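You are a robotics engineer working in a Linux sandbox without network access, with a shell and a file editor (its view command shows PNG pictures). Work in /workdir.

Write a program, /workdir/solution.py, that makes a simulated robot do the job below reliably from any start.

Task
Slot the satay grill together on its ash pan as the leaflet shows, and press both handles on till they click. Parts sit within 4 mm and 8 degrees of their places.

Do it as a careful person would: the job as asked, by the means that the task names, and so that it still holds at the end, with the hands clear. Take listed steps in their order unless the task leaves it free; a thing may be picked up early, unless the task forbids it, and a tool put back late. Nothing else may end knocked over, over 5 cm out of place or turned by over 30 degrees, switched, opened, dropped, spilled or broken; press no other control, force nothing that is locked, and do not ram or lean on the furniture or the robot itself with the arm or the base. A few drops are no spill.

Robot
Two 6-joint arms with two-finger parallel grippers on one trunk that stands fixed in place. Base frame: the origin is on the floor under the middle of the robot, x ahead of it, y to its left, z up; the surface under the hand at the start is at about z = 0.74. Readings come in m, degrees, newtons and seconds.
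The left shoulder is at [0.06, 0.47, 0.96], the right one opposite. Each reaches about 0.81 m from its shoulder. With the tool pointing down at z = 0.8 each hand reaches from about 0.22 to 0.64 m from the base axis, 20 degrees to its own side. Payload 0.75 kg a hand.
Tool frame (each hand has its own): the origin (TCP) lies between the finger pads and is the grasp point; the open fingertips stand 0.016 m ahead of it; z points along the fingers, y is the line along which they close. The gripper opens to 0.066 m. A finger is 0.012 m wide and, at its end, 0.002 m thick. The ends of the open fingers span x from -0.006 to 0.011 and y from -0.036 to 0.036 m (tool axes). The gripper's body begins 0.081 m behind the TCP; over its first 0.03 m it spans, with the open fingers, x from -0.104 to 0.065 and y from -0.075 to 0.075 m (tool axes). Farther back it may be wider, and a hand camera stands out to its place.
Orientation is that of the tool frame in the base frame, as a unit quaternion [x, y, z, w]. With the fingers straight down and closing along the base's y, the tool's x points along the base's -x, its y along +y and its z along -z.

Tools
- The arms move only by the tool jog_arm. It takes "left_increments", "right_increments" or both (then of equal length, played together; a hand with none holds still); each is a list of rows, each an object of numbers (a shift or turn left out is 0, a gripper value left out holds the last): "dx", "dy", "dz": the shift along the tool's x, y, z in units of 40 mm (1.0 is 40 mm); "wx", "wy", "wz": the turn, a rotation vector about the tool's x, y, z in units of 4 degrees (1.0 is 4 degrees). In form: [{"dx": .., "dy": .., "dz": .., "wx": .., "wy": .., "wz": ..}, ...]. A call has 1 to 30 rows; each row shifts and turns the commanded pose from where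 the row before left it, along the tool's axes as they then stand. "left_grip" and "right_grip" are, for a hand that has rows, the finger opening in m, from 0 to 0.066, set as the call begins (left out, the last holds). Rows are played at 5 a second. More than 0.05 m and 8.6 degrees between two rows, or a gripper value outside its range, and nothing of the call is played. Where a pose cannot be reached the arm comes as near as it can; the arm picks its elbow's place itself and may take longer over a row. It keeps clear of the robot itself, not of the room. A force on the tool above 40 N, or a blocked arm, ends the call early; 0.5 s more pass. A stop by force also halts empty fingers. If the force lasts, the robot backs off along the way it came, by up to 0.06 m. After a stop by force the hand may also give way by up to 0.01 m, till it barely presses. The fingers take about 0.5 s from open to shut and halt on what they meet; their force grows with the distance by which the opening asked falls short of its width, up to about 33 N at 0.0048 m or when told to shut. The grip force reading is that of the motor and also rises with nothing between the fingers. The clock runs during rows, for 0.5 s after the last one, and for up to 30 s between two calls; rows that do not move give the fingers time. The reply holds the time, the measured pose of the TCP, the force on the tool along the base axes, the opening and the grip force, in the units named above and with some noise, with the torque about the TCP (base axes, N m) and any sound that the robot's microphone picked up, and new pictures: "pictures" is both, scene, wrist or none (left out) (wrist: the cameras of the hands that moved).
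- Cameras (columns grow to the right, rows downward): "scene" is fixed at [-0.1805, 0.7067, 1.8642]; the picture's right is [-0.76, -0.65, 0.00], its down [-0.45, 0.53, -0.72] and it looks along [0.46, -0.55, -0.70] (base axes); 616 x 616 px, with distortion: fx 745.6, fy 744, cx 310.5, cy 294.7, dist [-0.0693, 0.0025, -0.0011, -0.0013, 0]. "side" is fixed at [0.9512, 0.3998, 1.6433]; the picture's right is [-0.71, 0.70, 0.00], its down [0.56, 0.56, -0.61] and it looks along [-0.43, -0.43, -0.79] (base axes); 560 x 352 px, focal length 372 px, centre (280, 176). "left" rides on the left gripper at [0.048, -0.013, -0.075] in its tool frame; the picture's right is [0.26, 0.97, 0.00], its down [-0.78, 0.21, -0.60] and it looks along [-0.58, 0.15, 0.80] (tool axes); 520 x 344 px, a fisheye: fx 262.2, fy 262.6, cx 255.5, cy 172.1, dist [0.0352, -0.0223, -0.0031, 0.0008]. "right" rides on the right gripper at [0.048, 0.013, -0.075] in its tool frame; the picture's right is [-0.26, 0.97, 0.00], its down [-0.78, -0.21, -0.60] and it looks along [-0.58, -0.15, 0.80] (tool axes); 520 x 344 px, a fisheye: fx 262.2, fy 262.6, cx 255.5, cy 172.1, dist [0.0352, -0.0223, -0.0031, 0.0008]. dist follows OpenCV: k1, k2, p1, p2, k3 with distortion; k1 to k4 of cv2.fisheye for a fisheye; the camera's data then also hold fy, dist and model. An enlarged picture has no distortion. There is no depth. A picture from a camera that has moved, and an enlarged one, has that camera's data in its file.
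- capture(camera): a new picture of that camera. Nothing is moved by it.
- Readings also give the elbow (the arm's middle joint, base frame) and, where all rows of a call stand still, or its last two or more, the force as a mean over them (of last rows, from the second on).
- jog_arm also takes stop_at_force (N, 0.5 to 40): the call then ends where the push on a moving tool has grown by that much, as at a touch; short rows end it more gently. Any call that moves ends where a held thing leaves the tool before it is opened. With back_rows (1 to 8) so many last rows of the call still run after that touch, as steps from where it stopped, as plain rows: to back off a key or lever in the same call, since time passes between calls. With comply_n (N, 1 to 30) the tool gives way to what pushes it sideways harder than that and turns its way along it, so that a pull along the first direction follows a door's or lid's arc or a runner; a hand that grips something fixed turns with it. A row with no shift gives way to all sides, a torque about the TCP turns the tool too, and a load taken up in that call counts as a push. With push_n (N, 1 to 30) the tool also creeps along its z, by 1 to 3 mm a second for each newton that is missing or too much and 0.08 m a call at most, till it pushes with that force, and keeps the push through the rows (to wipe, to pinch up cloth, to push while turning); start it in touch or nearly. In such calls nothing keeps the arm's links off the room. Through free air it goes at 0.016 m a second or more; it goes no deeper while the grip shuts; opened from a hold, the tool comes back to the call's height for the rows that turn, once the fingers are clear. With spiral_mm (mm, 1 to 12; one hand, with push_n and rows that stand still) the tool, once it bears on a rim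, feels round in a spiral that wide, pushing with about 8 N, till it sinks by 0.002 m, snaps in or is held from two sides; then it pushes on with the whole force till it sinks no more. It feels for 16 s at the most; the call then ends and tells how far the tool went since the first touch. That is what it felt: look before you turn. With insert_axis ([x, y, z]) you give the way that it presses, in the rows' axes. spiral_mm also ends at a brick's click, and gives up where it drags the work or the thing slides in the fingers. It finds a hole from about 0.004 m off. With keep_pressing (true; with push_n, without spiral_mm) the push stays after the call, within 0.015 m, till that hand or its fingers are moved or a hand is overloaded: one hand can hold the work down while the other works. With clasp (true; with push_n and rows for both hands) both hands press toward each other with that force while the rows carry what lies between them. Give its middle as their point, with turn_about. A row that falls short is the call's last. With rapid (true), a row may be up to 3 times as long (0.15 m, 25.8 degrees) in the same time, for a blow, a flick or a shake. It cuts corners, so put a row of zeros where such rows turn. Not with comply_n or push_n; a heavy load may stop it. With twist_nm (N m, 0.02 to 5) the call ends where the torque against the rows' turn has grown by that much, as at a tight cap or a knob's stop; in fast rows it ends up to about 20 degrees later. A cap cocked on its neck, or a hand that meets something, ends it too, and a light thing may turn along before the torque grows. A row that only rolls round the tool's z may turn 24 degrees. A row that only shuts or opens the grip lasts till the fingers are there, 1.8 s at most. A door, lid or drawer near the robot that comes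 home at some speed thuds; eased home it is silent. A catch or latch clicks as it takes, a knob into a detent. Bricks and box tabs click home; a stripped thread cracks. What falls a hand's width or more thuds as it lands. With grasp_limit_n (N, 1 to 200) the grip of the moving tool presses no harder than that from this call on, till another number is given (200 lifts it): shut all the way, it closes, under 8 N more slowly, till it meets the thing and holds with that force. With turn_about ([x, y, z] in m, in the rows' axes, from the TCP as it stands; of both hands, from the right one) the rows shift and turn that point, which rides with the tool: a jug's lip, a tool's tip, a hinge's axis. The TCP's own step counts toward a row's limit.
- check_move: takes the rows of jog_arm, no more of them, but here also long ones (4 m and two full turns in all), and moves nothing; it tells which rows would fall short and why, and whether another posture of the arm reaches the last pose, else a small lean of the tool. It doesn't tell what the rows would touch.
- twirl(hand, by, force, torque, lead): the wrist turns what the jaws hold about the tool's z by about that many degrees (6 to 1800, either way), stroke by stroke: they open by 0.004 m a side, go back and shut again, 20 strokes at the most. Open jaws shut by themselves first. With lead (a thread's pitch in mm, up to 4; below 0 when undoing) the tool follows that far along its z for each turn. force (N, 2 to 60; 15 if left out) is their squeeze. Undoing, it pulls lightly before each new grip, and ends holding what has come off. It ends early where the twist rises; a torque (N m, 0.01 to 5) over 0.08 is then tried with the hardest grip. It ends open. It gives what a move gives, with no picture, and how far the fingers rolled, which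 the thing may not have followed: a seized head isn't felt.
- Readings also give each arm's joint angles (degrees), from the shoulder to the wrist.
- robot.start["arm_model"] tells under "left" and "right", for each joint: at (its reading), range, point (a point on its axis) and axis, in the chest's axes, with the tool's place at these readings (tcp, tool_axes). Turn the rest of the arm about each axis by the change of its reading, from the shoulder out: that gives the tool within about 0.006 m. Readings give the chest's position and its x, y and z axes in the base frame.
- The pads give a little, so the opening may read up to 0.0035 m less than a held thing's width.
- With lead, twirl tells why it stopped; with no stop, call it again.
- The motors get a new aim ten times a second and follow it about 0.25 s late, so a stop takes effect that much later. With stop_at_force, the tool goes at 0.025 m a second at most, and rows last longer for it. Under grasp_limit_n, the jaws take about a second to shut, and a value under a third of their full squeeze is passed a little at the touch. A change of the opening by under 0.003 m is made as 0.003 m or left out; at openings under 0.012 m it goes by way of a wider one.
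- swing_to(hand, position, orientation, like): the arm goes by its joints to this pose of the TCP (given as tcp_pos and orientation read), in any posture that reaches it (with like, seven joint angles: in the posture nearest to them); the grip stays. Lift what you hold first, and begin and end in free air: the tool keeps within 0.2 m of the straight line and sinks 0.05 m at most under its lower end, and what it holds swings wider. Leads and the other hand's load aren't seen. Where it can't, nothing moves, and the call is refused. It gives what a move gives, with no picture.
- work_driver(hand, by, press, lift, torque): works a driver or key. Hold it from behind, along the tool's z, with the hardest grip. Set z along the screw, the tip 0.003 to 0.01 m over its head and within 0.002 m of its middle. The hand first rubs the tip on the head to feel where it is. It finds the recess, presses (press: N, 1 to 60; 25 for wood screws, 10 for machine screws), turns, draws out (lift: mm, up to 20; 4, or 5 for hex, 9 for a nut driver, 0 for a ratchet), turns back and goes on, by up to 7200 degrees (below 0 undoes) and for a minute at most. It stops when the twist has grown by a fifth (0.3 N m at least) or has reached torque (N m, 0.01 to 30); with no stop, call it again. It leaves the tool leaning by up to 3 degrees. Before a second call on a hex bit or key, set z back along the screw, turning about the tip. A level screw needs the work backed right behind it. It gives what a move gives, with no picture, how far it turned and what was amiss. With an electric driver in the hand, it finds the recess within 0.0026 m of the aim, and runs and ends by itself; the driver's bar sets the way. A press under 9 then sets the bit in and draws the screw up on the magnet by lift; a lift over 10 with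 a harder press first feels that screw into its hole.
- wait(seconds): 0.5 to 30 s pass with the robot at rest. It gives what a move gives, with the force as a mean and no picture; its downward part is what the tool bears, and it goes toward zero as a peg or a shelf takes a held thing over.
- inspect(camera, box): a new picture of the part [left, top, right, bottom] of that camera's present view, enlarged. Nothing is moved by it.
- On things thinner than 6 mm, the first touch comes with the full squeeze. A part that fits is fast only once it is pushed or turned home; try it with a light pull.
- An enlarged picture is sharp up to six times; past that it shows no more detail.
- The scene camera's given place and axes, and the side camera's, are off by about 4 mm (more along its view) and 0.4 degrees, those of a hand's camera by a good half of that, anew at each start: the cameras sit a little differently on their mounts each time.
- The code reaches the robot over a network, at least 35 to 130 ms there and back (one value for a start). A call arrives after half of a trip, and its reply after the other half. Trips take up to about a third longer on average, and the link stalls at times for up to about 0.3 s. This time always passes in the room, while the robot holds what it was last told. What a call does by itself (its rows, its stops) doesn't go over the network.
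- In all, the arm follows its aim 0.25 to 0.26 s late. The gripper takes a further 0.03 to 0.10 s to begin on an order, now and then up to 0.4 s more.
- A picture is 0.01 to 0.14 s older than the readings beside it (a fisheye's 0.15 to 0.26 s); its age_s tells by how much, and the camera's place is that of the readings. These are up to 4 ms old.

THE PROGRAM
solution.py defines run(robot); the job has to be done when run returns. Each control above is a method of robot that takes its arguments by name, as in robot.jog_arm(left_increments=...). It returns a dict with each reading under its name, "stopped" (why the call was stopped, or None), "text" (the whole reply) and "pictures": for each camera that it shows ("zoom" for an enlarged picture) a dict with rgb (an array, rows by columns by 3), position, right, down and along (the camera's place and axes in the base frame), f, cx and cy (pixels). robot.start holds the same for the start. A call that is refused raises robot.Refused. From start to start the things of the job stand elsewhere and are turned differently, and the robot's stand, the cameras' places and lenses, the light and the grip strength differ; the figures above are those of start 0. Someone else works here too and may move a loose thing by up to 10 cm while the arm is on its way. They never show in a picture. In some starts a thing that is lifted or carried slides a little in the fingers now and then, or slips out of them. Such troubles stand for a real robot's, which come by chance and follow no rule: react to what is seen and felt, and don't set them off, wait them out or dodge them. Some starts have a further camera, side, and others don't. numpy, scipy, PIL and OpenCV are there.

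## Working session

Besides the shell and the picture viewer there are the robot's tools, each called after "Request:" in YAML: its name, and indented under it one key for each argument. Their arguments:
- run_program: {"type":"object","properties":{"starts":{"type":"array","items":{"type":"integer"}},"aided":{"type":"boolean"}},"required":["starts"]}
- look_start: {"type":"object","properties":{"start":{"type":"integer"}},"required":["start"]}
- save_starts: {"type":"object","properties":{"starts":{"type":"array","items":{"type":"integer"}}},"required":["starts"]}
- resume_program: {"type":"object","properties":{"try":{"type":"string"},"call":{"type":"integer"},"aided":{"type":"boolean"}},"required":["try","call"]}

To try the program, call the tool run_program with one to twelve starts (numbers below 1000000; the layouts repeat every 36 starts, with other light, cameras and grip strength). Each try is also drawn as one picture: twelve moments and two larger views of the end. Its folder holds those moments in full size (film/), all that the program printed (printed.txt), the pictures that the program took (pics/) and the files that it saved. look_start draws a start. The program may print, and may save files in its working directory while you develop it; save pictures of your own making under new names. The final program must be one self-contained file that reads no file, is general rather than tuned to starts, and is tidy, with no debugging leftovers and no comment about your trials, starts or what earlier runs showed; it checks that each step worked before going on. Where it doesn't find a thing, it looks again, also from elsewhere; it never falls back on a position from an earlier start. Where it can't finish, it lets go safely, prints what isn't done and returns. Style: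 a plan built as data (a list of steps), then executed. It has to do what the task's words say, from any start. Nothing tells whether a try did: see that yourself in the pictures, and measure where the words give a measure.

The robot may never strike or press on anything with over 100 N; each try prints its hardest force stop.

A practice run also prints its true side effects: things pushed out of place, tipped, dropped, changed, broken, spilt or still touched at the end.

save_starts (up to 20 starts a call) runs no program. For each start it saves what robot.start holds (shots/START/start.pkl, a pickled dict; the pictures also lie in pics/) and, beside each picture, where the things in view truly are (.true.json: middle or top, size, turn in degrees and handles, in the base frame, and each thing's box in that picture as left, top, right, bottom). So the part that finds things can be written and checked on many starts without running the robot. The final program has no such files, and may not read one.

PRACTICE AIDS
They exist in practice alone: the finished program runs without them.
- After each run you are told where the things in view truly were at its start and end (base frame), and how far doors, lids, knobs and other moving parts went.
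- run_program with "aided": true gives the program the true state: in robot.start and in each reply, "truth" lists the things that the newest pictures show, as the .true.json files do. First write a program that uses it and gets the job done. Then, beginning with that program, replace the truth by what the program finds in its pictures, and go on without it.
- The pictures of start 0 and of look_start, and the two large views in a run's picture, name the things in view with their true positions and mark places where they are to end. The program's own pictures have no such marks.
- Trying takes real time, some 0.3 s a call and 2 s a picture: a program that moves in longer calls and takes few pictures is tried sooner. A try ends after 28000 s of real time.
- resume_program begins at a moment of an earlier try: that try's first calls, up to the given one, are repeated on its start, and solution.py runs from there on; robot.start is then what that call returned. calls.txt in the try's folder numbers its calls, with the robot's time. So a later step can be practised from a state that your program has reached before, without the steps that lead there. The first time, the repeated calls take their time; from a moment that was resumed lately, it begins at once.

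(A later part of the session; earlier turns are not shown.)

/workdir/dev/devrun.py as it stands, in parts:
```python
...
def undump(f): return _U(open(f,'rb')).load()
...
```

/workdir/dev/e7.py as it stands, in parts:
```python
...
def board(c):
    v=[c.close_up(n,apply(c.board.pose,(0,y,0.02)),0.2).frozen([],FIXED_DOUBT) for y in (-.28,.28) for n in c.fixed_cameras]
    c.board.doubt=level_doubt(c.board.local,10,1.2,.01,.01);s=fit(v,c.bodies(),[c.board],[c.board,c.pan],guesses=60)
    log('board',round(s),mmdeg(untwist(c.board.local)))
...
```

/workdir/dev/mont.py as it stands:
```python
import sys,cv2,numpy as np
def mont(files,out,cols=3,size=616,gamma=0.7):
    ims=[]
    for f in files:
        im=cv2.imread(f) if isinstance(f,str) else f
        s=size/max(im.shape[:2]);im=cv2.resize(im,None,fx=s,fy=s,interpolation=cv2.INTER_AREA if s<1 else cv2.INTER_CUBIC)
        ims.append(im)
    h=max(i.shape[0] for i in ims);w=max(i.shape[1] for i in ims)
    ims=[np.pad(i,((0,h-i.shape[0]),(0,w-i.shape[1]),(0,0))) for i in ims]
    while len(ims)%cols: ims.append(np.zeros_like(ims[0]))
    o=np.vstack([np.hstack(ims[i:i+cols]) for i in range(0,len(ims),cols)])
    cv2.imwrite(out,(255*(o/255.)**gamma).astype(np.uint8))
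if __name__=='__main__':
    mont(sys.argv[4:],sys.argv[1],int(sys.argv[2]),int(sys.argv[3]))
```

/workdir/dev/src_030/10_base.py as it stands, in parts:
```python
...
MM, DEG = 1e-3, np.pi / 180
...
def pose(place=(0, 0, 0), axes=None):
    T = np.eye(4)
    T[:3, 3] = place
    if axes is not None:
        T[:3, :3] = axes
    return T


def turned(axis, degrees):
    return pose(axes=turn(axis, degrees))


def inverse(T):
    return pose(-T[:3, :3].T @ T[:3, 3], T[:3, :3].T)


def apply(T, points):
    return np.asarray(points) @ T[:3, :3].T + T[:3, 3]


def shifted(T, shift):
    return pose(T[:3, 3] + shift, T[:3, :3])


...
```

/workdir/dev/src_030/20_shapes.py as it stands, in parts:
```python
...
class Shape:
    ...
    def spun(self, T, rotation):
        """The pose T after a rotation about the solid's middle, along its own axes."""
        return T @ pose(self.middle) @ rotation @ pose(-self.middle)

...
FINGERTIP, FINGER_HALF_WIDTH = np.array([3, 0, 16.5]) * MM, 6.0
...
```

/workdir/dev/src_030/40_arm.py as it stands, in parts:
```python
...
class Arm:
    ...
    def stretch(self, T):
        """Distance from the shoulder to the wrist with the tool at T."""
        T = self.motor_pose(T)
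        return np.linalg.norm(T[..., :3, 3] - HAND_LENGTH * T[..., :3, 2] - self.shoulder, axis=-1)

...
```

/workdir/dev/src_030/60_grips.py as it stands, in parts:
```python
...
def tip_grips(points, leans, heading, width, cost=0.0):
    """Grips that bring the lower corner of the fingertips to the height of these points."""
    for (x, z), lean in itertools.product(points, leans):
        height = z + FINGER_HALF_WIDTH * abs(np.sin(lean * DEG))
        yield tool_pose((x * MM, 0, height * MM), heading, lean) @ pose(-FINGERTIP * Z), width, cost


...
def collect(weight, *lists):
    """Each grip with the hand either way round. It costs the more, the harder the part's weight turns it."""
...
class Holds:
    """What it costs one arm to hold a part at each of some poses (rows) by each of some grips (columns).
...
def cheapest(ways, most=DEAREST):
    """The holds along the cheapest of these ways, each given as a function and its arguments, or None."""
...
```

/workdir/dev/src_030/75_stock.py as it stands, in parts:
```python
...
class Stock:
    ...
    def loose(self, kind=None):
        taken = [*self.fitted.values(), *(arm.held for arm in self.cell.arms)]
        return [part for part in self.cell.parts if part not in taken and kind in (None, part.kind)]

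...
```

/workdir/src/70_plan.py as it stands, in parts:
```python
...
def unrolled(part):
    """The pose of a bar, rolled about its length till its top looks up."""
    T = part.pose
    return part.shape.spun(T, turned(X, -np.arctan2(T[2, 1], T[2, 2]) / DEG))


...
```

View /workdir/runs/032_start35/film.png

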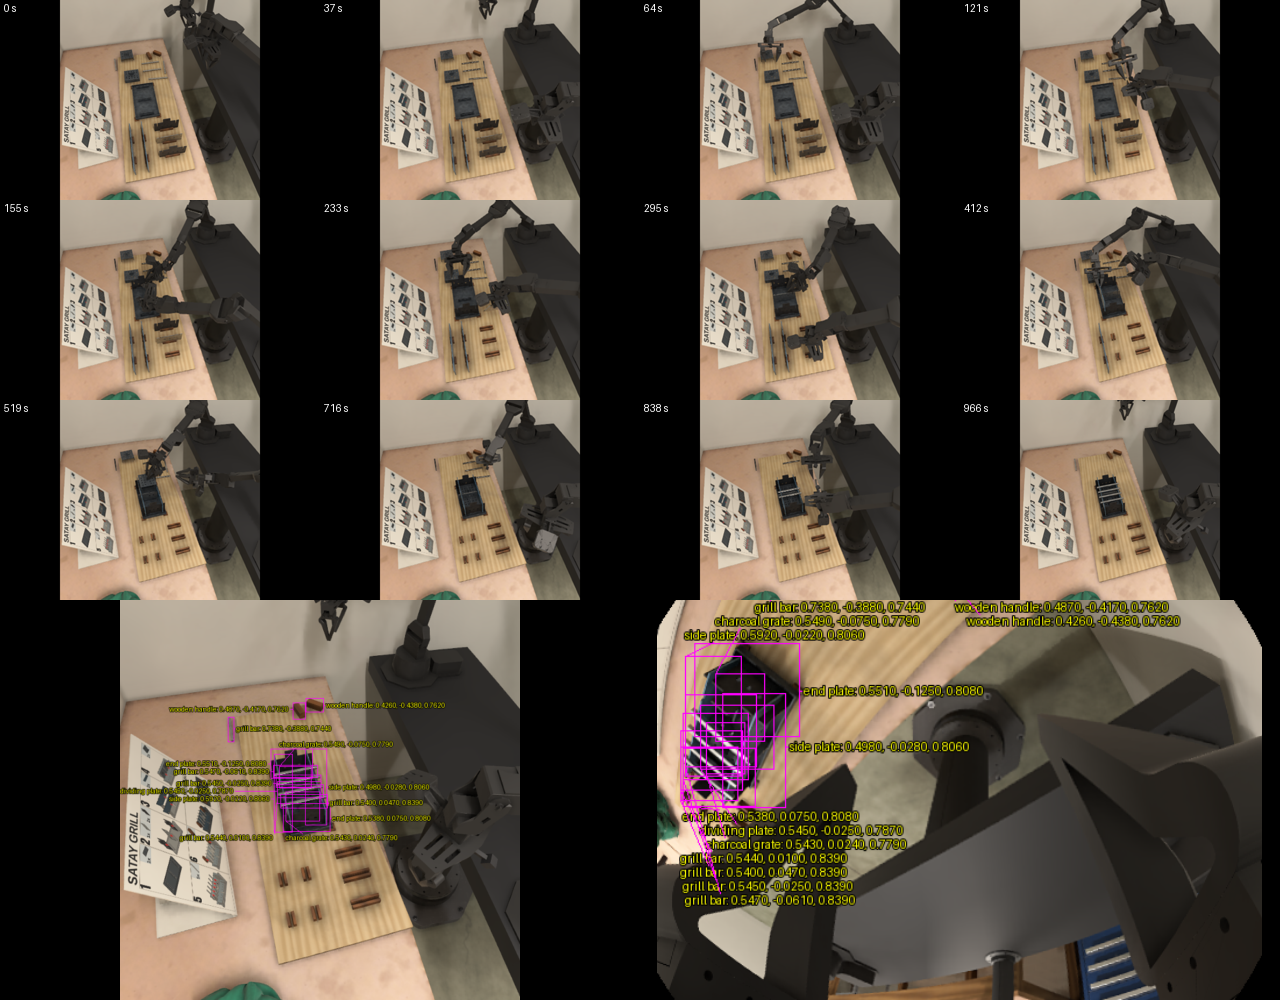

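```bash
cd /workdir && cat src/40_arm.py
```

```text
# ------------------------------------------------------------------------------- arms

UPPER_ARM_END, FOREARM_LENGTH, HAND_LENGTH = np.array([0.0595, 0, 0.3]), 0.3, 0.1997
JOINT_RANGE = np.array([(-60, 110), (-60, 70), (20, 160), (-150, 150), (10, 123), (-172, 172)])
FULL_REACH, EASY_REACH, WIDE_OPEN = 0.603, 0.56, 0.066
RESTING = np.array([15.0, -10, 100, 0, 85, 15])
GIVE = np.array([0, 0.3, 0.2, 0.6, 0.6, 0.6])  # degrees for each newton metre
# With the elbow straighter than this, the friction of shoulder and elbow reads as a force that
# stops the arm if they turn against each other. So there they are always urged the same way.
STRAIGHT_ELBOW, URGE = 55, np.array([0, -0.2, 0.4, 0, -0.2, 0])
SINKING = np.array([0, 10.4, 5.2, 0, 0, 0]) * MM  # of the wrist for each degree, at full stretch


class Servo:
    """Learns by how much each soft joint stays behind its command, from friction and from weight.

    The state is: the error of the commanded pose, the friction, a drifting rest and the give
    under a load (six numbers each), the arm's own sag (four), and how the shoulder's friction
    grows with what it bears.
    """

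    def __init__(self):
        friction = (0.15, 1.15, 0.4, 0.17, 0.22, 0.17), (0.04, 0.15, 0.08, 0.05, 0.05, 0.05)
        drift, give = ((0,) * 6, (0.05,) * 6), (GIVE, (0, 0.08, 0.1, 0.3, 0.3, 0.3))
        sag, binding = ((2.8, 2.5, 1.1, 1.0), (0.5, 1.5, 0.5, 2.0)), ((0.085,), (0.025,))
        values, deviations = np.hstack([friction, drift, give, sag, binding])
        self.state = np.r_[np.zeros(6), values]
        self.doubt = block_diag(spread((2, 2, 10), (1, 1, 0.2)), np.diag(deviations ** 2))

    @staticmethod
    def terms(q, ways, load):
        """The matrix that gives command minus angle from the state, for joints that move these ways."""
        slant = np.sin(np.cumsum([q[1] + 11, q[2] - 11, q[4] * np.cos(q[3] * DEG)]) * DEG) * (-0.3, -0.3, -0.1)
        sag = np.zeros((6, 4))
        sag[[1, 1, 2, 4], range(4)] = slant[0] + slant[1], slant[2], slant[1], slant[2]
        binding = np.eye(6)[1] * ways * (abs(slant @ (19, 13, 7) + load[1]) - 7)
        return np.c_[np.zeros((6, 6)), np.diag(ways), np.eye(6), np.diag(load), sag, binding]

    def unsettle(self, degrees):
        self.doubt[12:18, 12:18] += np.diag(np.square(degrees * np.array([0.5, 2, 1, 1, 1, 1])))

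    def lose_command(self):
        self.doubt[:6], self.doubt[:, :6] = 0, 0
        self.doubt[:6, :6] = spread((2.5, 2.5, 6), 0.5)

    def learn(self, terms, lead, aim):
        """Take in a measured lead, given how the joints follow the aim; gives the correction of the command."""
        noise = aim @ spread(0.6, 0.16) @ aim.T + 0.06 ** 2 * np.eye(len(lead))
        gain = self.doubt @ terms.T @ np.linalg.inv(terms @ self.doubt @ terms.T + noise)
        self.state += gain @ (lead - terms @ self.state)
        self.doubt -= gain @ terms @ self.doubt
        correction = twist(self.state[:6])
        self.state[:6] = 0
        return correction


class Arm:
    """One arm: its kinematics, their calibration by its camera, and its moves."""

    def __init__(self, robot, name):
        self.robot, self.name, self.side = robot, name, 1 if name == "left" else -1
        start = robot.start
        self.shoulder = np.add(start["chest position"], start["arm_model"][name]["point"][1]).round(3)
        self.errors, self.sightings, self.trim, self.failures = np.zeros(18), [], None, []
        self.error_prior = block_diag(np.diag(np.square([1.3, 0.6, 0.8, 3.5, 2, 2.5])),
                                      spread((12, 12, 5), 0.3), spread(0.7, 0.2))
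        self.error_doubt = self.error_prior
        self.hand = Frame(pose(), shape=PALM, traced=False)
        self.tips = [Frame(pose(), self.hand, FINGER_TIPS[s]) for s in SIGNS]
        self.gripper = [self.hand] + self.tips + [Frame(pose(), tip, FINGER_ROOTS[s], traced=False)
                                                  for s, tip in zip(SIGNS, self.tips)]
        self.links = [Frame(pose(), shape=shape, traced=False) for shape in (UPPER_ARM, FOREARM)]
        self.held, self.held_width, self.servo, self.still, self.heard_click = None, 0, Servo(), True, False
        self.read(start)
        self.command = self.chain(self.joints)[-1]
        self.anchor = pose(self.command[:3, 3])
        self.camera = Frame(inverse(self.command) @ camera_pose(start["pictures"][name]), self.hand)

    # Kinematics, as the motors have them and as they truly are.

    def chain(self, q):
        upper = turn(Z, -self.side * q[0]) @ turn(Y, q[1])
        lower = upper @ turn(Y, q[2]) @ turn(Z, -self.side * q[3])
        hand = lower @ turn(Y, q[4]) @ turn(Z, -self.side * q[5])
        elbow = self.shoulder + upper @ UPPER_ARM_END
        tcp = elbow + FOREARM_LENGTH * lower[:, 2] + HAND_LENGTH * hand[:, 2]
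        return pose(self.shoulder, upper), pose(elbow, lower), pose(tcp, hand)

    def solve(self, T):
        """Joint angles for one pose of the tool, or for a stack of them."""
        x, y, z = (T[..., :3, 3] - HAND_LENGTH * T[..., :3, 2] - self.shoulder).T
        a, b, c = np.linalg.norm(UPPER_ARM_END), FOREARM_LENGTH, np.sqrt(x * x + y * y + z * z)
        crook = np.arctan2(UPPER_ARM_END[0], UPPER_ARM_END[2])
        cosines = (a * a + c * c - b * b) / (2 * a * c), (c * c - a * a - b * b) / (2 * a * b)
        rise, bend = np.arccos(np.clip(cosines, -1, 1))
        heading, pitch = np.arctan2(y, x), np.arccos(z / c) - rise
        forearm = Rotation.from_euler("ZY", np.stack([heading, pitch + bend], -1)).as_matrix()
        u, v, w = (forearm.swapaxes(-1, -2) @ T[..., :3, :3]).T
        return np.stack([-self.side * heading, pitch - crook, bend + crook, -self.side * np.arctan2(w[1], w[0]),
                         np.arccos(np.clip(w[2], -1, 1)), -self.side * np.arctan2(v[2], -u[2])], -1) / DEG

    def swung(self, q, shoulder, elbow):
        """These joint angles with the shoulder and the elbow turned on, and the hand pointing as before."""
        before, after = (self.chain(angles)[-1] for angles in (q, q + np.array([0, shoulder, elbow, 0, 0, 0])))
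        return self.solve(shifted(before, apply(after, -HAND_LENGTH * Z) - apply(before, -HAND_LENGTH * Z)))

    def bent(self, q):
        """These joint angles, with the hand drawn nearer if the elbow is too straight."""
        more = STRAIGHT_ELBOW + 2 - q[2]
        return self.swung(q, -more / 2, more) if more > 1 else q

    def stand(self, errors):
        return pose(self.shoulder) @ twist(errors[6:12]) @ pose(-self.shoulder)

    def modelled(self, q, errors):
        return self.stand(errors) @ self.chain(q + errors[:6])[-1] @ twist(errors[12:])

    def trimmed(self, T):
        return T if self.trim is None else self.trim @ T

    def motor_pose(self, T):
        return inverse(self.trimmed(self.stand(self.errors))) @ T @ inverse(twist(self.errors[12:]))

    def joints_for(self, T):
        return self.solve(self.motor_pose(T)) - self.errors[:6]

    def stretch(self, T):
        """Distance from the shoulder to the wrist with the tool at T."""
        T = self.motor_pose(T)
        return np.linalg.norm(T[..., :3, 3] - HAND_LENGTH * T[..., :3, 2] - self.shoulder, axis=-1)

    def leant_to(self, T, stretch, most):
        """The pose T, turned by so many degrees at the most, so that the arm's stretch comes near to this."""
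        reach = unit(apply(T, -HAND_LENGTH * Z) - self.shoulder)
        axis = np.cross(T[:3, 2], reach)
        angle = (self.stretch(T) - stretch) / (HAND_LENGTH * np.linalg.norm(axis) + MM) / DEG
        return pose(T[:3, 3], turn(unit(axis), np.clip(angle, -most, most)) @ T[:3, :3])

    def strain(self, T):
        """How awkward it is to hold the tool at T; inf where the arm cannot.

        Near full stretch the joints' friction reads as a large force, which stops the arm.
        """
        stretch, q = self.stretch(T), self.joints_for(T)
        room = np.minimum(q - JOINT_RANGE[:, 0], JOINT_RANGE[:, 1] - q).min(-1)
        excess = np.maximum([(stretch - EASY_REACH) / 0.014, (stretch - 0.58) / 0.0045, (18 - room) / 9], 0)
        return np.where((stretch > FULL_REACH - 3 * MM) | (room < 2), np.inf, (excess ** 3).sum(0))

    def aversion(self, tools):
        """What each of these poses of the tool costs for having gone wrong more than once."""
        count = sum((np.linalg.norm((tools - T)[:, :3, 3], axis=1) < 0.025)
                    & (np.linalg.norm((tools - T)[:, :3, :3], axis=(1, 2)) < 0.4) for T in self.failures)
        return 5 * count * (count - 1)

    def posture(self, q, opening):
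        """Set the arm's frames to these joint angles and this opening of the fingers."""
        for link, T in zip(self.links, self.chain(q + self.errors[:6])):
            link.local = self.stand(self.errors) @ T
        self.hand.local = self.trimmed(self.modelled(q, self.errors))
        for s, tip in zip(SIGNS, self.tips):
            tip.local = pose(Y * s * opening / 2)

    def sensitivity(self, q):
        back = inverse(self.modelled(q, self.errors))
        moves = np.array([back @ self.modelled(q, self.errors + 1e-6 * e) for e in np.eye(len(self.errors))])
        return moves[:, [0, 1, 2, 2, 0, 1], [3, 3, 3, 1, 2, 0]].T / 1e-6

    def doubt(self):
        J = self.sensitivity(self.joints)
        return J @ self.error_doubt @ J.T + spread(0.8, 0.15)

    def seat_camera(self, shots):
        """Learn how the camera sits on the hand from the fingers' outlines in some shots."""
        camera, told, found = self.camera, self.camera.local, []
        for q, opening, view in shots:
            self.posture(q, opening)
            camera.local, camera.doubt = told, spread((2.5, 2.5, 5), 0.25)
            found.append((fit([view], self.gripper, [camera], guesses=150, rounds=5), camera.local))
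        camera.local, camera.doubt = best(found), spread(1, 0.25)
        for q, opening, view in shots * 2:
            self.posture(q, opening)
            camera.doubt = camera.doubt + spread(0.1, 0.005)
            fit([view], self.gripper, [camera])
        log('mount', self.name, camera.local[:3, 3] / MM, [round(v.match, 2) for _, _, v in shots])

    def calibrate(self):
        """Take the hand's pose as it was just seen, and fit the arm's errors to all such sightings."""
        del self.sightings[10:-25]
        self.sightings.append((self.joints, self.hand.local, self.hand.doubt))
        for _ in range(3 if len(self.sightings) < 6 else 1):
            total = np.linalg.inv(self.error_prior)
            pull = -total @ self.errors
            for q, seen, doubt in self.sightings:
                J, miss = self.sensitivity(q), untwist(inverse(self.modelled(q, self.errors)) @ seen)
                weight = np.linalg.inv(doubt + spread(0.5, 0.08))
                if len(self.sightings) >= 6:
                    weight /= np.sqrt(1 + miss @ weight @ miss / 12)
                total, pull = total + J.T @ weight @ J, pull + J.T @ weight @ miss
            self.error_doubt = np.linalg.inv(total)
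            self.errors = self.errors + self.error_doubt @ pull

    def believe_sighting(self):
        """Let small moves from here on start from the hand's pose as it was just seen."""
        self.trim = self.hand.local @ inverse(self.modelled(self.joints, self.errors))

    # Readings and moves.

    def read(self, reply):
        """Take the joint angles from a reply, sharpened by the tool's pose, which is read more finely."""
        q = np.delete(reply[self.name + "_joint angles"], 2).astype(float)
        told = pose(reply[self.name + "_tcp_pos"], Rotation.from_quat(reply[self.name + "_orientation"]).as_matrix())
        back = inverse(self.chain(q)[-1])
        J = np.array([untwist(back @ self.chain(q + 0.01 * e)[-1]) / 0.01 for e in np.eye(6)]).T
        weighted = J.T @ np.linalg.inv(spread(0.12, 0.04))
        self.joints = q + np.linalg.solve(weighted @ J + np.eye(6) / 0.035 ** 2, weighted @ untwist(back @ told))
        self.opening, self.reply = reply[self.name + "_width"], reply
        self.posture(self.joints, self.opening)

    def send(self, commands, **options):
        """Play commanded joint angles, one for each row. Tells whether the robot stopped short."""
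        rows, poses = [], [self.command]
        for q in commands:
            start, goal = poses[-1], self.chain(q)[-1]
            count = int(max(np.divide(gap(start, goal), (0.048, 8.3)))) + 1
            for k in range(count):
                poses.append(blend(start, goal, (k + 1) / count))
                step = untwist(inverse(poses[-2]) @ poses[-1]) / np.repeat([0.04, 4 * DEG], 3)
                rows.append(dict(zip(("dx", "dy", "dz", "wx", "wy", "wz"), step.round(7).tolist())))
        if "grip" in options:
            options[self.name + "_grip"] = float(options.pop("grip"))
        for first in range(0, len(rows), 30):
            self.read(self.robot.jog_arm(**{self.name + "_increments": rows[first:first + 30]}, **options))
            self.command, self.still = poses[-1], False
            self.heard_click |= bool(re.search("heard:.*(snap|click)", self.reply["text"]))
            log_reply(self)
            stopped = self.reply["stopped"] or "out of reach" in self.reply["text"]
            if stopped:
                self.command = self.chain(self.joints + 0.8 * self.lead(self.joints))[-1]
                self.anchor = pose(self.command[:3, 3])
                self.servo.lose_command()
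                break
        if self.held and self.opening < 0.4 * self.held_width:
            raise Trouble(f"the {self.held.kind} slipped out of the {self.name} hand")
        return bool(stopped)

    def levers(self, q, point):
        """The torques with which the joints make a point of the tool push with one newton along each axis."""
        upper, lower, hand = self.chain(q)
        axes = [-self.side * Z, upper[:3, 1], upper[:3, 1],
                -self.side * lower[:3, 2], lower[:3, 1], -self.side * hand[:3, 2]]
        pivots = [self.shoulder] * 2 + [lower[:3, 3]] + [apply(hand, -HAND_LENGTH * Z)] * 3
        return np.cross(axes, apply(hand, point) - pivots)

    def terms(self, q, ways):
        """The servo model's terms, with the load that the hand holds."""
        part = self.held
        load = self.levers(q, apply(part.local, part.shape.middle)) @ Z * WEIGHTS[part.kind] if part else np.zeros(6)
        return self.servo.terms(q, ways, load)

    def lead(self, q, ways=0):
        """By how much the command has to be ahead of joints that move these ways."""
        return self.terms(q, ways * np.ones(6)) @ self.servo.state

    def tacked(self, start, path):
        """The path, changed so that near full stretch shoulder and elbow take turns, first the one that lifts."""
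        def crossing(step):
            change = step[1] - step[0]
            return np.sign(change[2]) * (change[1] * change[2] < -1e-9 and min(step[0][2], step[1][2]) < STRAIGHT_ELBOW)

        for crossed, steps in itertools.groupby(zip([start, *path], path), crossing):
            (first, *_), rows = zip(*steps)
            top = np.minimum(first, rows[-1])
            up, down = (first - top) @ SINKING, (rows[-1] - top) @ SINKING
            if crossed and min(up, down) > 2 * MM:
                between = first + (rows[-1] - first) * up / (up + down)
                top = self.swung(between, *(top - between)[1:3])
                distance = gap(self.chain(first)[-1], self.chain(rows[-1])[-1])[0]
                pace = np.clip(distance / len(rows), 4 * MM, (up + down) / len(rows))
                legs = (first, top, up), (top, rows[-1], down)
                rows = [a + (b - a) * share for a, b, way in legs for share in eased(way / pace)]
            yield from rows

    def follow(self, path, free=True, **options):
        """Run through joint angles, one set for each row, leading each joint by what it stays behind.

        In free air, the outcome teaches the servo model.
        """
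        before, path, commands, ways, sinking = self.joints, list(self.tacked(self.joints, path)), [], np.zeros(6), 0
        for q, last in zip(path, [before, *path]):
            ways = np.clip(ways + (q - last) / (0.05, 0.04, 0.1, 0.15, 0.15, 0.2), -1, 1)
            sinking = np.clip(sinking + (q - last) @ SINKING / (0.4 * MM), -1, 1)
            if q[2] < STRAIGHT_ELBOW:
                ways[1:3], q = sinking, q + sinking * URGE
            commands.append(q + self.lead(q, ways))
        stopped = self.send(commands + commands[-1:], **options)
        self.servo.unsettle(0.01 + 0.008 * np.sqrt(np.abs(self.joints - before)))
        if free and not stopped:
            terms, commanded = self.terms(self.joints, ways), self.solve(self.command)
            nudges = np.array([twist(e) for e in np.eye(6) * 1e-5])
            terms[:, :6] = (commanded - self.solve(self.anchor @ nudges @ inverse(self.anchor) @ self.command)).T / 1e-5
            aim = (commanded - self.solve(self.command @ nudges)).T / 1e-5
            moved = self.joints - before
            telling = (np.abs(ways) == 1) & ((np.abs(moved) > 0.1) | ((path[-1] - self.joints) * ways > 0.06))
            telling[1:3] &= path[-1][2] >= STRAIGHT_ELBOW or moved[1:3] * sinking > 0.1
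            correction = self.servo.learn(terms[telling], (commanded - self.joints)[telling], aim[telling])
            self.command = self.anchor @ correction @ inverse(self.anchor) @ self.command
        return stopped

    def rest(self, rows=1, **options):
        """Command the joints to where they are, so that they neither creep nor push."""
        q = self.joints + 0.5 * URGE * (self.joints[2] < STRAIGHT_ELBOW)
        self.send([q + self.lead(q)] * rows, **options)
        self.still = True

    def push(self, T, direction, forces):
        """Push along a direction with the fingertips at T, with one of these forces in each row."""
        q = self.joints_for(T)
        ways = np.clip((q - self.joints_for(shifted(T, -3 * MM * direction))) / 0.1, -1, 1)
        give = GIVE * (self.levers(q, FINGERTIP) @ direction)
        return self.send(q + self.lead(q, ways) + np.outer(forces, give))

    def line(self, goal, pace, start=None):
        """Joint angles along the straight way to a pose, at about pace metres a row."""
        start = self.hand.pose if start is None else start
        distance, angle = gap(start, goal)
        return [self.joints_for(blend(start, goal, share)) for share in eased(max(distance, angle / 200) / pace)]


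def eased(rows):
    """Shares of a way for a move of about so many rows that starts and ends gently."""
    count = int(np.ceil(rows + min(rows, 2)))
    speed = np.minimum(np.minimum(np.arange(count) + 1, (count - 0.6 - np.arange(count)) * 0.8), 2)
    return np.cumsum(speed) / speed.sum() if count else np.ones(1)


def clearance(movers, others, enough=0.03):
    """The least distance between two sets of bodies, looked at up to enough."""
    least = enough
    others = [(b.shape, b.pose) for b in others]
    boxes = np.array([apply(T, shape.box) for shape, T in others])
    lows, highs = boxes.min(1), boxes.max(1)
    for mover in movers:
        T = mover.pose
        box = apply(T, mover.shape.box)
        for k in np.flatnonzero(np.maximum(lows - box.max(0), box.min(0) - highs).max(1) < least):
            between = inverse(others[k][1]) @ T
            for one, other, M in ((mover.shape, others[k][0], between), (others[k][0], mover.shape, inverse(between))):
                points = apply(M, one.skin)
                points = points[((points > other.low - enough) & (points < other.high + enough)).all(1)]
                least = min(least, other.outside(points).min(initial=enough))
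    return least
```

```bash
cd /workdir && cat src/20_shapes.py; grep -n "def tool_pose" -A8 src/*.py
```

```text
# ----------------------------------------------------------------------------- shapes

# How each material looks beside the board's top, as log brightness and two log hues:
# on upright faces, on faces that look up, and how far these stray.
MATERIALS = {
    "unknown": ((0.0, -0.25, -0.03), (0.0, -0.25, -0.03), (0.9, 0.3, 0.08)),
    "table": ((-0.6, 0.1, -0.04), (0.0, -0.12, -0.07), (0.2, 0.08, 0.02)),
    "board": ((-0.6, 0.11, -0.02), (0.0, 0.0, 0.0), (0.25, 0.08, 0.02)),
    "paper": ((0.3, -0.4, -0.04), (0.4, -0.4, -0.04), (0.3, 0.12, 0.03)),
    "wood": ((-0.9, 0.42, -0.03), (-0.6, 0.25, -0.07), (0.3, 0.18, 0.03)),
    "steel": ((-1.1, -0.33, -0.04), (-0.7, -0.48, -0.05), (0.45, 0.13, 0.03)),
    "black": ((-1.5, 0.0, -0.02), (-1.0, -0.32, -0.06), (0.45, 0.2, 0.04)),
    "bright": ((-0.35, 0.0, 0.0), (0.2, -0.4, -0.05), (0.5, 0.13, 0.03)),
    "blue": ((-0.65, -0.62, 0.0), (-0.35, -0.8, -0.01), (0.35, 0.18, 0.04)),
    "robot": ((-1.35, -0.38, -0.05), (-1.35, -0.38, -0.05), (0.4, 0.15, 0.03)),
}
FACES = np.array([[0, 1, 3, 2], [4, 6, 7, 5], [0, 4, 5, 1], [2, 3, 7, 6], [0, 2, 6, 4], [1, 5, 7, 3]])
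EDGES = [(i, j, *sorted(set(FACES[i]) & set(FACES[j])))
         for i, j in itertools.combinations(range(6), 2) if i // 2 != j // 2]


class Shape:
    """A solid made of convex six-sided pieces, with points strung along its outer edges."""

    def __init__(self, **pieces):
        self.material = np.array([list(MATERIALS).index(m) for m, ps in pieces.items() for _ in ps])
        self.corners = np.array([p for ps in pieces.values() for p in ps], float) * MM
        quads = self.corners[:, FACES]
        normal = unit(np.cross(quads[:, :, 2] - quads[:, :, 0], quads[:, :, 3] - quads[:, :, 1]))
        outward = quads.mean(2) - self.corners.mean(1)[:, None]
        self.normal = normal * np.sign((normal * outward).sum(-1))[..., None]
        self.offset = (self.normal * quads.mean(2)).sum(-1)
        self.low, self.high = self.corners.min((0, 1)), self.corners.max((0, 1))
        self.middle = (self.low + self.high) / 2
        self.box = np.array(list(itertools.product(*zip(self.low, self.high))))
        runs = [run for k in range(len(self.corners)) for edge in EDGES for run in self._runs(k, *edge)]
        self.point, self.step, self.sides, self.index, self.room = map(np.concatenate, zip(*runs))
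        self.edge = np.repeat(np.arange(len(runs)), [len(run[0]) for run in runs])
        self.skin = self.point[(self.index % 5 == 0) | (self.room <= 1)]

    def filling(self, count):
        """So many points strewn through the solid."""
        shares = qmc.Halton(4, scramble=False).random(count + 1)[1:]
        bulk = np.cumsum(np.ptp(self.corners, axis=1).prod(1))
        points = self.corners[np.searchsorted(bulk / bulk[-1], shares[:, 3])].reshape(count, 2, 2, 2, 3).T
        for share in shares.T[:3]:
            points = points[..., 0, :] * (1 - share) + points[..., 1, :] * share
        return points.T

    def spun(self, T, rotation):
        """The pose T after a rotation about the solid's middle, along its own axes."""
        return T @ pose(self.middle) @ rotation @ pose(-self.middle)

    def _runs(self, k, i, j, a, b):
        """The stretches of one edge of piece k that no neighbouring piece covers."""
        a, b, sides = self.corners[k, a], self.corners[k, b], self.normal[k, [i, j]]
        count = int(np.clip(np.linalg.norm(b - a) / MM, 1, 200)) | 1
        points = a + np.outer(np.arange(count) + 0.5, b - a) / count
        same = self.material == self.material[k]
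        free = np.ones(count, bool)
        for n, m in (sides, sides[::-1]):
            probe = points + 0.1 * MM * n - 0.2 * MM * unit(m - n * (m @ n))
            free &= self.outside(probe)[:, same].min(1) > 0
        for start, end in np.flatnonzero(np.diff(np.r_[0, free, 0])).reshape(-1, 2):
            n = end - start
            index = np.arange(n) - n // 2
            yield (points[start:end], np.tile((b - a) / count, (n, 1)), np.tile(sides, (n, 1, 1)),
                   index, n / 2 - np.abs(index))

    def outside(self, points):
        """About how far each point lies outside of each piece."""
        heights = points @ self.normal.transpose(1, 2, 0) - self.offset.T[:, None]
        return heights.max(0)

    def outside_box(self, points):
        return np.maximum(self.low - points, points - self.high).max(-1)

    def cast(self, origin, rays):
        """Distance at which each ray meets the solid (inf if never), and the face it meets."""
        distance, face = np.full(len(rays), np.inf), np.zeros(len(rays), int)
        with np.errstate(divide="ignore", invalid="ignore"):
            a, b = (self.low - origin)[:, None] / rays.T, (self.high - origin)[:, None] / rays.T
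            near = np.flatnonzero(np.maximum(np.minimum(a, b).max(0), 0) <= np.maximum(a, b).min(0))
            slope = rays[near].astype("f") @ self.normal.transpose(1, 2, 0).astype("f")
            reach = (self.offset - self.normal @ origin).T[:, None].astype("f") / slope
        entry = np.where(slope < 0, reach, -np.inf)
        first = entry.max(0)
        first[(first > np.where(slope >= 0, reach, np.inf).min(0)) | (first < 0)] = np.inf
        piece, rows = first.argmin(1), np.arange(len(near))
        distance[near], face[near] = first[rows, piece], piece * 6 + entry[:, rows, piece].argmax(0)
        return distance, face


def block(xs, ys, zs):
    return list(itertools.product(sorted(xs), sorted(ys), sorted(zs)))


def about(middle, width):
    return middle - width / 2, middle + width / 2


def notch(middle, width, edge, floor, flare, flare_depth):
    """Outline of a slot with a flared mouth that is cut from the height edge to the height floor."""
    a, b = about(middle, width)
    throat = edge + np.sign(floor - edge) * flare_depth
    return [(a - flare, edge), (a, throat), (a, floor), (b, floor), (b, throat), (b + flare, edge)]


def sheet(bottom, top):
    """A plate in the x-z plane, between two outlines of (x, z) points."""
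    stops = sorted({x for x, _ in bottom + top})
    return [[(x, y, np.interp(x, *zip(*outline))) for x in (a + 1e-6, b - 1e-6)
             for y in about(0, 3) for outline in (bottom, top)] for a, b in zip(stops, stops[1:])]


def loft(*sections):
    """Pieces between four-cornered sections."""
    return [list(a) + list(b) for a, b in zip(sections, sections[1:])]


# Each part has its origin in the middle of its underside and is gripped across its y axis.
SIGNS = (-1, 1)
SLOT_X, CHANNEL_Y, BAR_PITCH = 47.0, 100.0, 36.0
PAN_FLOOR, SLOT_FLOOR, SIDE_SLOT, NOTCH_FLOOR, HANDLE_SLOT = 6.0, 42.0, 26.0, 63.0, 16.0
CROSS_FOOT = [(-62.5, 2.5), (-60, 0), (60, 0), (62.5, 2.5)]


def cross_plate(height, middle):
    slots = [notch(s * SLOT_X, 4, height, SLOT_FLOOR, 2.5, 2.5) for s in SIGNS]
    return sheet(CROSS_FOOT, [(-62.5, height)] + slots[0] + middle + slots[1] + [(62.5, height)])


SHAPES = {
    "end plate": Shape(black=cross_plate(76, [(-18, 76), (-18, 101), (-16, 104), (16, 104), (18, 101), (18, 76)])),
    "dividing plate": Shape(bright=cross_plate(62, [])),
    "side plate": Shape(blue=sheet(
        [(-116, 0)] + [p for k in (-1, 0, 1) for p in notch(k * CHANNEL_Y, 4, 0, SIDE_SLOT, 2.5, 2.5)] + [(116, 0)],
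        [(-116, 68)] + [p for k in range(-2, 3) for p in notch(k * BAR_PITCH, 9, 68, NOTCH_FLOOR, 2.5, 2.5)]
        + [(116, 68)])),
    "grate": Shape(steel=[block(about(0, 94), about(0, 88), (22, 25)), block(about(0, 28), about(0, 4), (25, 47))]
                   + [block(about(0, 94), (s * 41, s * 44), (0, 22)) for s in SIGNS]),
    "bar": Shape(bright=[block(about(0, 124), about(0, 8), (0, 8))]),
    "handle": Shape(wood=[block(about(0, 60), about(0, 22), (0, 24))]),
}
# Turns about its middle that leave a part the same, and moves that leave it much alike.
HALF_TURNS, ROLLS = [pose(), turned(Z, 180)], [turned(X, 90 * k) for k in range(4)]
SAME = {kind: [a @ b for a in HALF_TURNS for b in (ROLLS if kind == "bar" else ROLLS[:1])] for kind in SHAPES}
ALIKE = {"grate": [pose(), turned(Z, 90)], "handle": ROLLS[:2], "bar": [pose(x * MM * X) for x in (0, -18, 18)]}
ALIKE.update({kind: ROLLS[::2] for kind in SHAPES if kind not in ALIKE})
SMALL = ("bar", "handle")
WEIGHTS = {"end plate": 2.3, "dividing plate": 1.7, "side plate": 3.4, "grate": 2.5, "bar": 0.6, "handle": 0.2}
PAN = Shape(steel=[block(about(0, 132), about(0, 244), (0, PAN_FLOOR))]
            + [block((s * 63, s * 66), about(0, 244), (PAN_FLOOR, 16)) for s in SIGNS]
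            + [block(about(0, 126), (s * 119, s * 122), (PAN_FLOOR, 16)) for s in SIGNS]
            + [[(x, k * CHANNEL_Y + s * y, z) for x in about(0, 76) for y, top in rib for z in (PAN_FLOOR, top)]
               for k in (-1, 0, 1) for s in SIGNS for rib in (((2, 17), (4, 20)), ((4, 20), (6, 20)))])

# The kitting board, from the middle of its top: the pan's nest and the racks of the plates.
BOARD_TOP, NEST = 0.75, (15, 0)
RACKS = [("end plate", -70, 205, 0), ("dividing plate", -70, 275, 0), ("end plate", -70, 345, 0),
         ("side plate", 52, 290, 90), ("side plate", 112, 290, 90)]
BOARD = Shape(
    board=[block(about(0, 320), about(0, 860), (-10, 0))],
    wood=[block(about(x, 70), (y + s * 2, y + s * 10), (0, 14)) for _, x, y, yaw in RACKS if not yaw for s in SIGNS]
    + [block((x + s * 4, x + s * 10), about(y + t * 52, 32), (0, 16))
       for _, x, y, yaw in RACKS if yaw for s in SIGNS for t in SIGNS]
    + [block((NEST[0] + s * a, NEST[0] + s * 73), (t * b, t * c), (0, 5))
       for s in SIGNS for t in SIGNS for a, b, c in ((67, 104, 123), (48, 123, 129))])

TABLE = Shape(table=[block((-215, 570), (-610, 900), (-40, -10))])
WALL = Shape(unknown=[block((-600, 570), (-700, -590), (-10, 900))])
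# Room that is left to the things at the table's left end, and the leaflet from the middle of its foot.
KEEP_OUT = Shape(unknown=[block((50, 400), (470, 900), (-10, 100))])
LEAFLET = Shape(paper=[block((0, 3), about(0, 420), (0, 300)) @ turn(Y, 30).T, block((3, 190), about(0, 420), (0, 3))])

# The robot: the platform that bears its arms, a finger from its tip back, the gripper's body in
# the tool frame, and the arm's links.
PLATFORM = Shape(robot=[block((-240, 190), about(0, 1240), (790, 836))])
FINGER = [[(-2.4, 0.4, 17), (-2.4, 1.9, 17), (8.45, -0.05, 16.05), (8.45, 2, 16.05)]] + [
    [(x, y, z) for x in xs for y in (inner, 27.5)]
    for xs, inner, z in [((-22.4, 19.8), 5.8, -41.7), ((-24.6, 28.5), 5.5, -47), ((-27.5, 29), 6.5, -58),
                         ((-22, 21.5), 7, -65), ((-21, 21), 7, -82)]]
FINGERTIP, FINGER_HALF_WIDTH = np.array([3, 0, 16.5]) * MM, 6.0
FINGER_TIPS = {s: Shape(robot=np.array(loft(*FINGER[:2])) * (1, s, 1)) for s in SIGNS}
FINGER_ROOTS = {s: Shape(robot=np.array(loft(*FINGER[1:])) * (1, s, 1)) for s in SIGNS}
PALM = Shape(robot=[block((-22, 22), (-76, 76), (-110, -81)), block((-35, 30), (-28, 28), (-222, -110)),
                    block((22, 68), (-27, 27), (-104, -76)), block((-108, -35), (-42, 42), (-136, -92))])
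FOREARM = Shape(robot=[block((-33, 33), (-33, 33), (-30, 320))])
UPPER_ARM = Shape(robot=[block((-25, 25), (-35, 35), (0, 270)), block((-25, 80), (-35, 35), (270, 325))])


src/50_cell.py:3:def tool_pose(place, heading=0, lean=0, spin=0):
src/50_cell.py-4-    """The tool pointing down, leant forward towards a heading, and spun about its own axis."""
src/50_cell.py-5-    return pose(place, turn(Z, heading) @ turn(Y, 180 - lean) @ turn(Z, spin))
src/50_cell.py-6-
src/50_cell.py-7-
src/50_cell.py-8-# Hand poses for the calibration: along the board, height, heading, lean, spin and opening.
src/50_cell.py-9-SURVEY = [(0.25, 0.22, 0, 0, 0, 0.066), (0.22, 0.20, 45, 5, 45, 0.04), (0.14, 0.20, 85, 30, 100, 0.02),
src/50_cell.py-10-          (0.05, 0.20, 50, 40, 150, 0.066), (0.08, 0.19, 0, 30, 70, 0.03), (0.06, 0.19, 30, 10, -10, 0.066)]
src/50_cell.py-11-# Poses of a hand's camera that show the origin a little above the picture's middle, clear of the fingers.
```

```bash
cd /workdir && cat > dev/t50.py <<'EOF'
import sys;sys.path.insert(0,'/workdir/dev')
from lib import *
f=undump(sys.argv[1]);cell=f.cell
part=f.stock.loose('bar')[0];arm=cell.arms[1]
print('bar',part.pose[:3,3],part.pose[:3,0],'in board',apply(inverse(cell.board.pose)@part.pose,np.outer([-62,62],X*MM))/MM)
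flat=unrolled(part)
for yaw in (0,15,-15,25,-25,35,-35,45,-45,60,-60):
  for roll in (0,7,-7,14,-14,21,-21,28,-28,35,-35):
    G=collect(0.6,[(pose((x*MM,0,0))@turned(Z,yaw)@shifted(part.shape.spun(pose(),turned(X,roll)),0.16*abs(roll)*MM*Z)@T,w,c) for x in (-48,-28,0,28,48) for T,w,c in tip_grips([(0,1.4)],range(-56,57,8),0,8/np.cos(yaw*DEG)+11*abs(np.tan(yaw*DEG)))])
    H=Holds(cell,arm,part,G,[flat],0,0.04)
    c0=H.costs.min()
    if c0>200: continue
    k=H.costs.argmin();s0=arm.stretch(flat@G.poses[k])
    h=cheapest([(directly,H,H)],400)
    if h:
        h=h[0];T=h.where@h.grip
        print(yaw,roll,'reach %.1f'%c0,'full %.1f'%H.costs.min(),'x',apply(h.grip,FINGERTIP)/MM,'z',T[:3,2],'open %.0f/%.0f'%(h.width/MM,h.opening/MM),'s %.0f'%(arm.stretch(T)/MM))
    else: print(yaw,roll,'reach %.1f'%c0,'s %.0f'%(s0/MM),'no room')
EOF
python3 dev/t50.py runs/032_start35/state_583.pkl
```

```text
bar [ 0.73 -0.38  0.74] [ 0.13 -0.99 -0.  ] in board [[ 174.12 -301.01   -9.91]
 [ 181.44 -424.79  -10.1 ]]
0 21 reach 34.0 full 36.8 x [48.    0.63  5.71] z [ 0.37 -0.09 -0.92] open 8/17 s 592
0 28 reach 1.6 full 6.0 x [-0.    0.83  6.92] z [ 0.44  0.2  -0.87] open 8/13 s 569
0 35 reach 0.9 full 5.4 x [28.    1.01  8.15] z [ 0.55  0.21 -0.81] open 8/13 s 548
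15 21 reach 6.1 full 18.4 x [47.99  0.06  7.21] z [ 0.46 -0.25 -0.85] open 11/15 s 579
15 28 reach 1.2 full 6.7 x [27.68  1.18  6.18] z [ 0.43  0.18 -0.88] open 11/16 s 572
15 35 reach 1.0 full 6.0 x [27.74  0.98  8.15] z [ 0.47  0.35 -0.81] open 11/16 s 562
-15 21 reach 5.6 full 17.9 x [-27.99   0.06   7.21] z [ 0.38  0.36 -0.85] open 11/15 s 578
-15 28 reach 1.2 full 10.0 x [48.21  0.8   6.92] z [ 0.44 -0.2  -0.87] open 11/16 s 579
-15 35 reach 1.1 full 8.1 x [48.14  0.52  8.82] z [ 0.51 -0.35 -0.79] open 11/16 s 571
25 14 reach 9.8 full 22.1 x [48.13 -0.28  7.46] z [ 0.5  -0.44 -0.74] open 14/18 s 580
25 21 reach 2.5 full 14.8 x [27.98  0.05  7.21] z [ 0.49 -0.17 -0.85] open 14/18 s 568
25 28 reach 1.0 full 13.4 x [27.81  0.4   7.64] z [ 0.53  0.01 -0.85] open 14/18 s 554
25 35 reach 0.9 full 13.2 x [-0.43  0.92  8.15] z [ 0.55  0.19 -0.81] open 14/18 s 547
-25 14 reach 7.6 full 23.5 x [-0.13 -0.28  7.46] z [ 0.37  0.56 -0.74] open 14/18 s 582
-25 21 reach 2.2 full 14.6 x [0.02 0.05 7.21] z [ 0.44  0.29 -0.85] open 14/18 s 568
-25 28 reach 1.0 full 13.4 x [28.19  0.4   7.64] z [ 0.51  0.13 -0.85] open 14/18 s 555
-25 35 reach 0.9 full 13.3 x [28.43  0.92  8.15] z [ 0.58 -0.04 -0.81] open 14/18 s 545
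35 7 reach 7.8 full 20.9 x [48.09 -0.13  6.37] z [ 0.5  -0.41 -0.76] open 17/21 s 579
35 14 reach 3.3 full 15.6 x [48.08 -0.11  6.8 ] z [ 0.51 -0.25 -0.82] open 17/21 s 569
35 21 reach 1.6 full 13.9 x [27.97  0.05  7.21] z [ 0.52 -0.08 -0.85] open 17/21 s 562
35 28 reach 0.9 full 13.3 x [-0.25  0.36  7.64] z [ 0.52  0.1  -0.85] open 17/21 s 556
35 35 reach 1.1 full 19.7 x [47.14  1.22  7.47] z [ 0.42  0.39 -0.82] open 17/21 s 580
-35 7 reach 6.3 s 569 no room
-35 14 reach 3.0 full 16.5 x [27.92 -0.11  6.8 ] z [ 0.43  0.38 -0.82] open 17/21 s 573
-35 21 reach 1.5 full 14.0 x [28.03  0.05  7.21] z [ 0.48  0.21 -0.85] open 17/21 s 563
-35 28 reach 1.0 full 13.5 x [28.25  0.36  7.64] z [ 0.53  0.04 -0.85] open 17/21 s 556
-35 35 reach 1.2 s 553 no room
45 0 reach 5.7 full 18.4 x [48.    0.    5.86] z [ 0.59 -0.45 -0.67] open 22/26 s 566
45 7 reach 3.3 full 15.6 x [48.11 -0.11  6.37] z [ 0.57 -0.32 -0.76] open 22/26 s 561
45 14 reach 2.0 full 14.3 x [28.1 -0.1  6.8] z [ 0.54 -0.16 -0.82] open 22/26 s 559
45 21 reach 1.3 full 15.1 x [47.76  0.24  6.48] z [ 0.43  0.11 -0.9 ] open 22/26 s 573
45 28 reach 1.0 s 556 no room
45 35 reach 1.1 s 542 no room
-45 0 reach 5.0 s 562 no room
-45 7 reach 3.0 s 560 no room
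-45 -7 reach 9.2 s 576 no room
-45 14 reach 1.9 full 14.8 x [47.9 -0.1  6.8] z [ 0.49  0.3  -0.82] open 22/26 s 564
-45 21 reach 1.3 full 16.0 x [28.24  0.24  6.48] z [ 0.44  0.01 -0.9 ] open 22/26 s 576
-45 28 reach 1.1 s 557 no room
-45 35 reach 1.2 s 549 no room
60 0 reach 2.6 full 3.0 x [48.    0.    5.26] z [ 0.59 -0.25 -0.77] open 35/63 s 553
60 7 reach 2.0 full 14.3 x [28.06 -0.04  5.7 ] z [ 0.53 -0.11 -0.84] open 35/39 s 561
60 -7 reach 3.6 full 16.0 x [47.87  0.08  6.37] z [ 0.56 -0.33 -0.76] open 35/39 s 565
60 14 reach 1.5 s 551 no room
60 -14 reach 4.7 full 19.4 x [47.61  0.22  8.04] z [ 0.62 -0.44 -0.65] open 35/39 s 559
60 21 reach 1.3 s 555 no room
60 -21 reach 7.4 s 570 no room
60 28 reach 1.3 s 549 no room
60 35 reach 1.4 s 541 no room
-60 0 reach 2.5 full 16.2 x [-0.    0.    4.58] z [ 0.42  0.32 -0.85] open 35/39 s 573
-60 7 reach 1.9 s 561 no room
-60 -7 reach 3.3 full 15.6 x [-27.87   0.08   6.37] z [ 0.45  0.46 -0.76] open 35/39 s 564
-60 14 reach 1.5 s 550 no room
-60 -14 reach 4.3 full 17.8 x [0.39 0.22 8.04] z [ 0.49  0.58 -0.65] open 35/39 s 561
-60 21 reach 1.4 s 555 no room
-60 -21 reach 6.1 s 566 no room
-60 28 reach 1.4 s 552 no room
-60 35 reach 1.6 s 545 no room
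```

```bash
cd /workdir && cat dev/ed.py; grep -n "def glide" -A26 src/50_cell.py; for s in 35 71 107; do grep -a "STEP outer right" runs/032_start$s/printed.txt; done
```

```text
def sub(f,a,b,n=1):
    import glob
    if '/' not in f: f=glob.glob(f'/workdir/src/{f}*')[0]
    s=open(f).read(); assert a in s,(f,a); open(f,'w').write(s.replace(a,b,n))
def cut(f,a,b,new):
    import glob
    f=glob.glob(f'/workdir/src/{f}*')[0];s=open(f).read();i=s.index(a);j=s.index(b,i) if b else len(s);open(f,'w').write(s[:i]+new+s[j:])
250:    def glide(self, arm, goal, pace, within, tries, free=True):
251-        """Move straight, at about pace metres a row, till the tool is within so much of its goal."""
252-        for _ in range(tries):
253-            arm.follow(arm.line(goal, pace), free)
254-            distance, angle = gap(arm.hand.pose, goal)
255-            log('glide', arm.name, 'miss %.2f mm %.2f deg' % (distance / MM, angle))
256-            if distance < within and angle < 600 * within:
257-                break
258-
259-    def aim_camera(self, arm, points, dislike, postures=()):
260-        """Bring an arm's camera to where it sees these points, from a direction that is little disliked.
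261-
262-        The arm keeps clear of the given postures of the other one. Tells whether it found such a place.
263-        """
264-        other, centre = self.other(arm), (points.min(0) + points.max(0)) / 2
265-        eyes = np.concatenate([pose(centre) @ VIEWPOINTS, [arm.camera.pose]])
266-        tools, offsets = eyes @ inverse(arm.camera.local), eyes[:, :3, 3] - centre
267-        joints = arm.joints_for(tools)
268-        costs = (arm.strain(tools) + 8 * np.linalg.norm(offsets, axis=1) + dislike(unit(offsets))
269-                 + np.sqrt(np.abs(joints - arm.joints).max(1) / 150))
270-        found = []
271-        for k in np.argsort(costs)[:300]:
272-            if len(found) > 30 or found and costs[k] > min(found)[0] + 0.2:
273-                break
274-            rooms = []
275-            for q in [*postures, other.joints]:
276-                other.posture(q, other.opening)
[583 1457s] STEP outer right bar t 907.8
[581 1445s] STEP outer right bar t 902.2
[548 1347s] STEP outer right bar t 865.9
```

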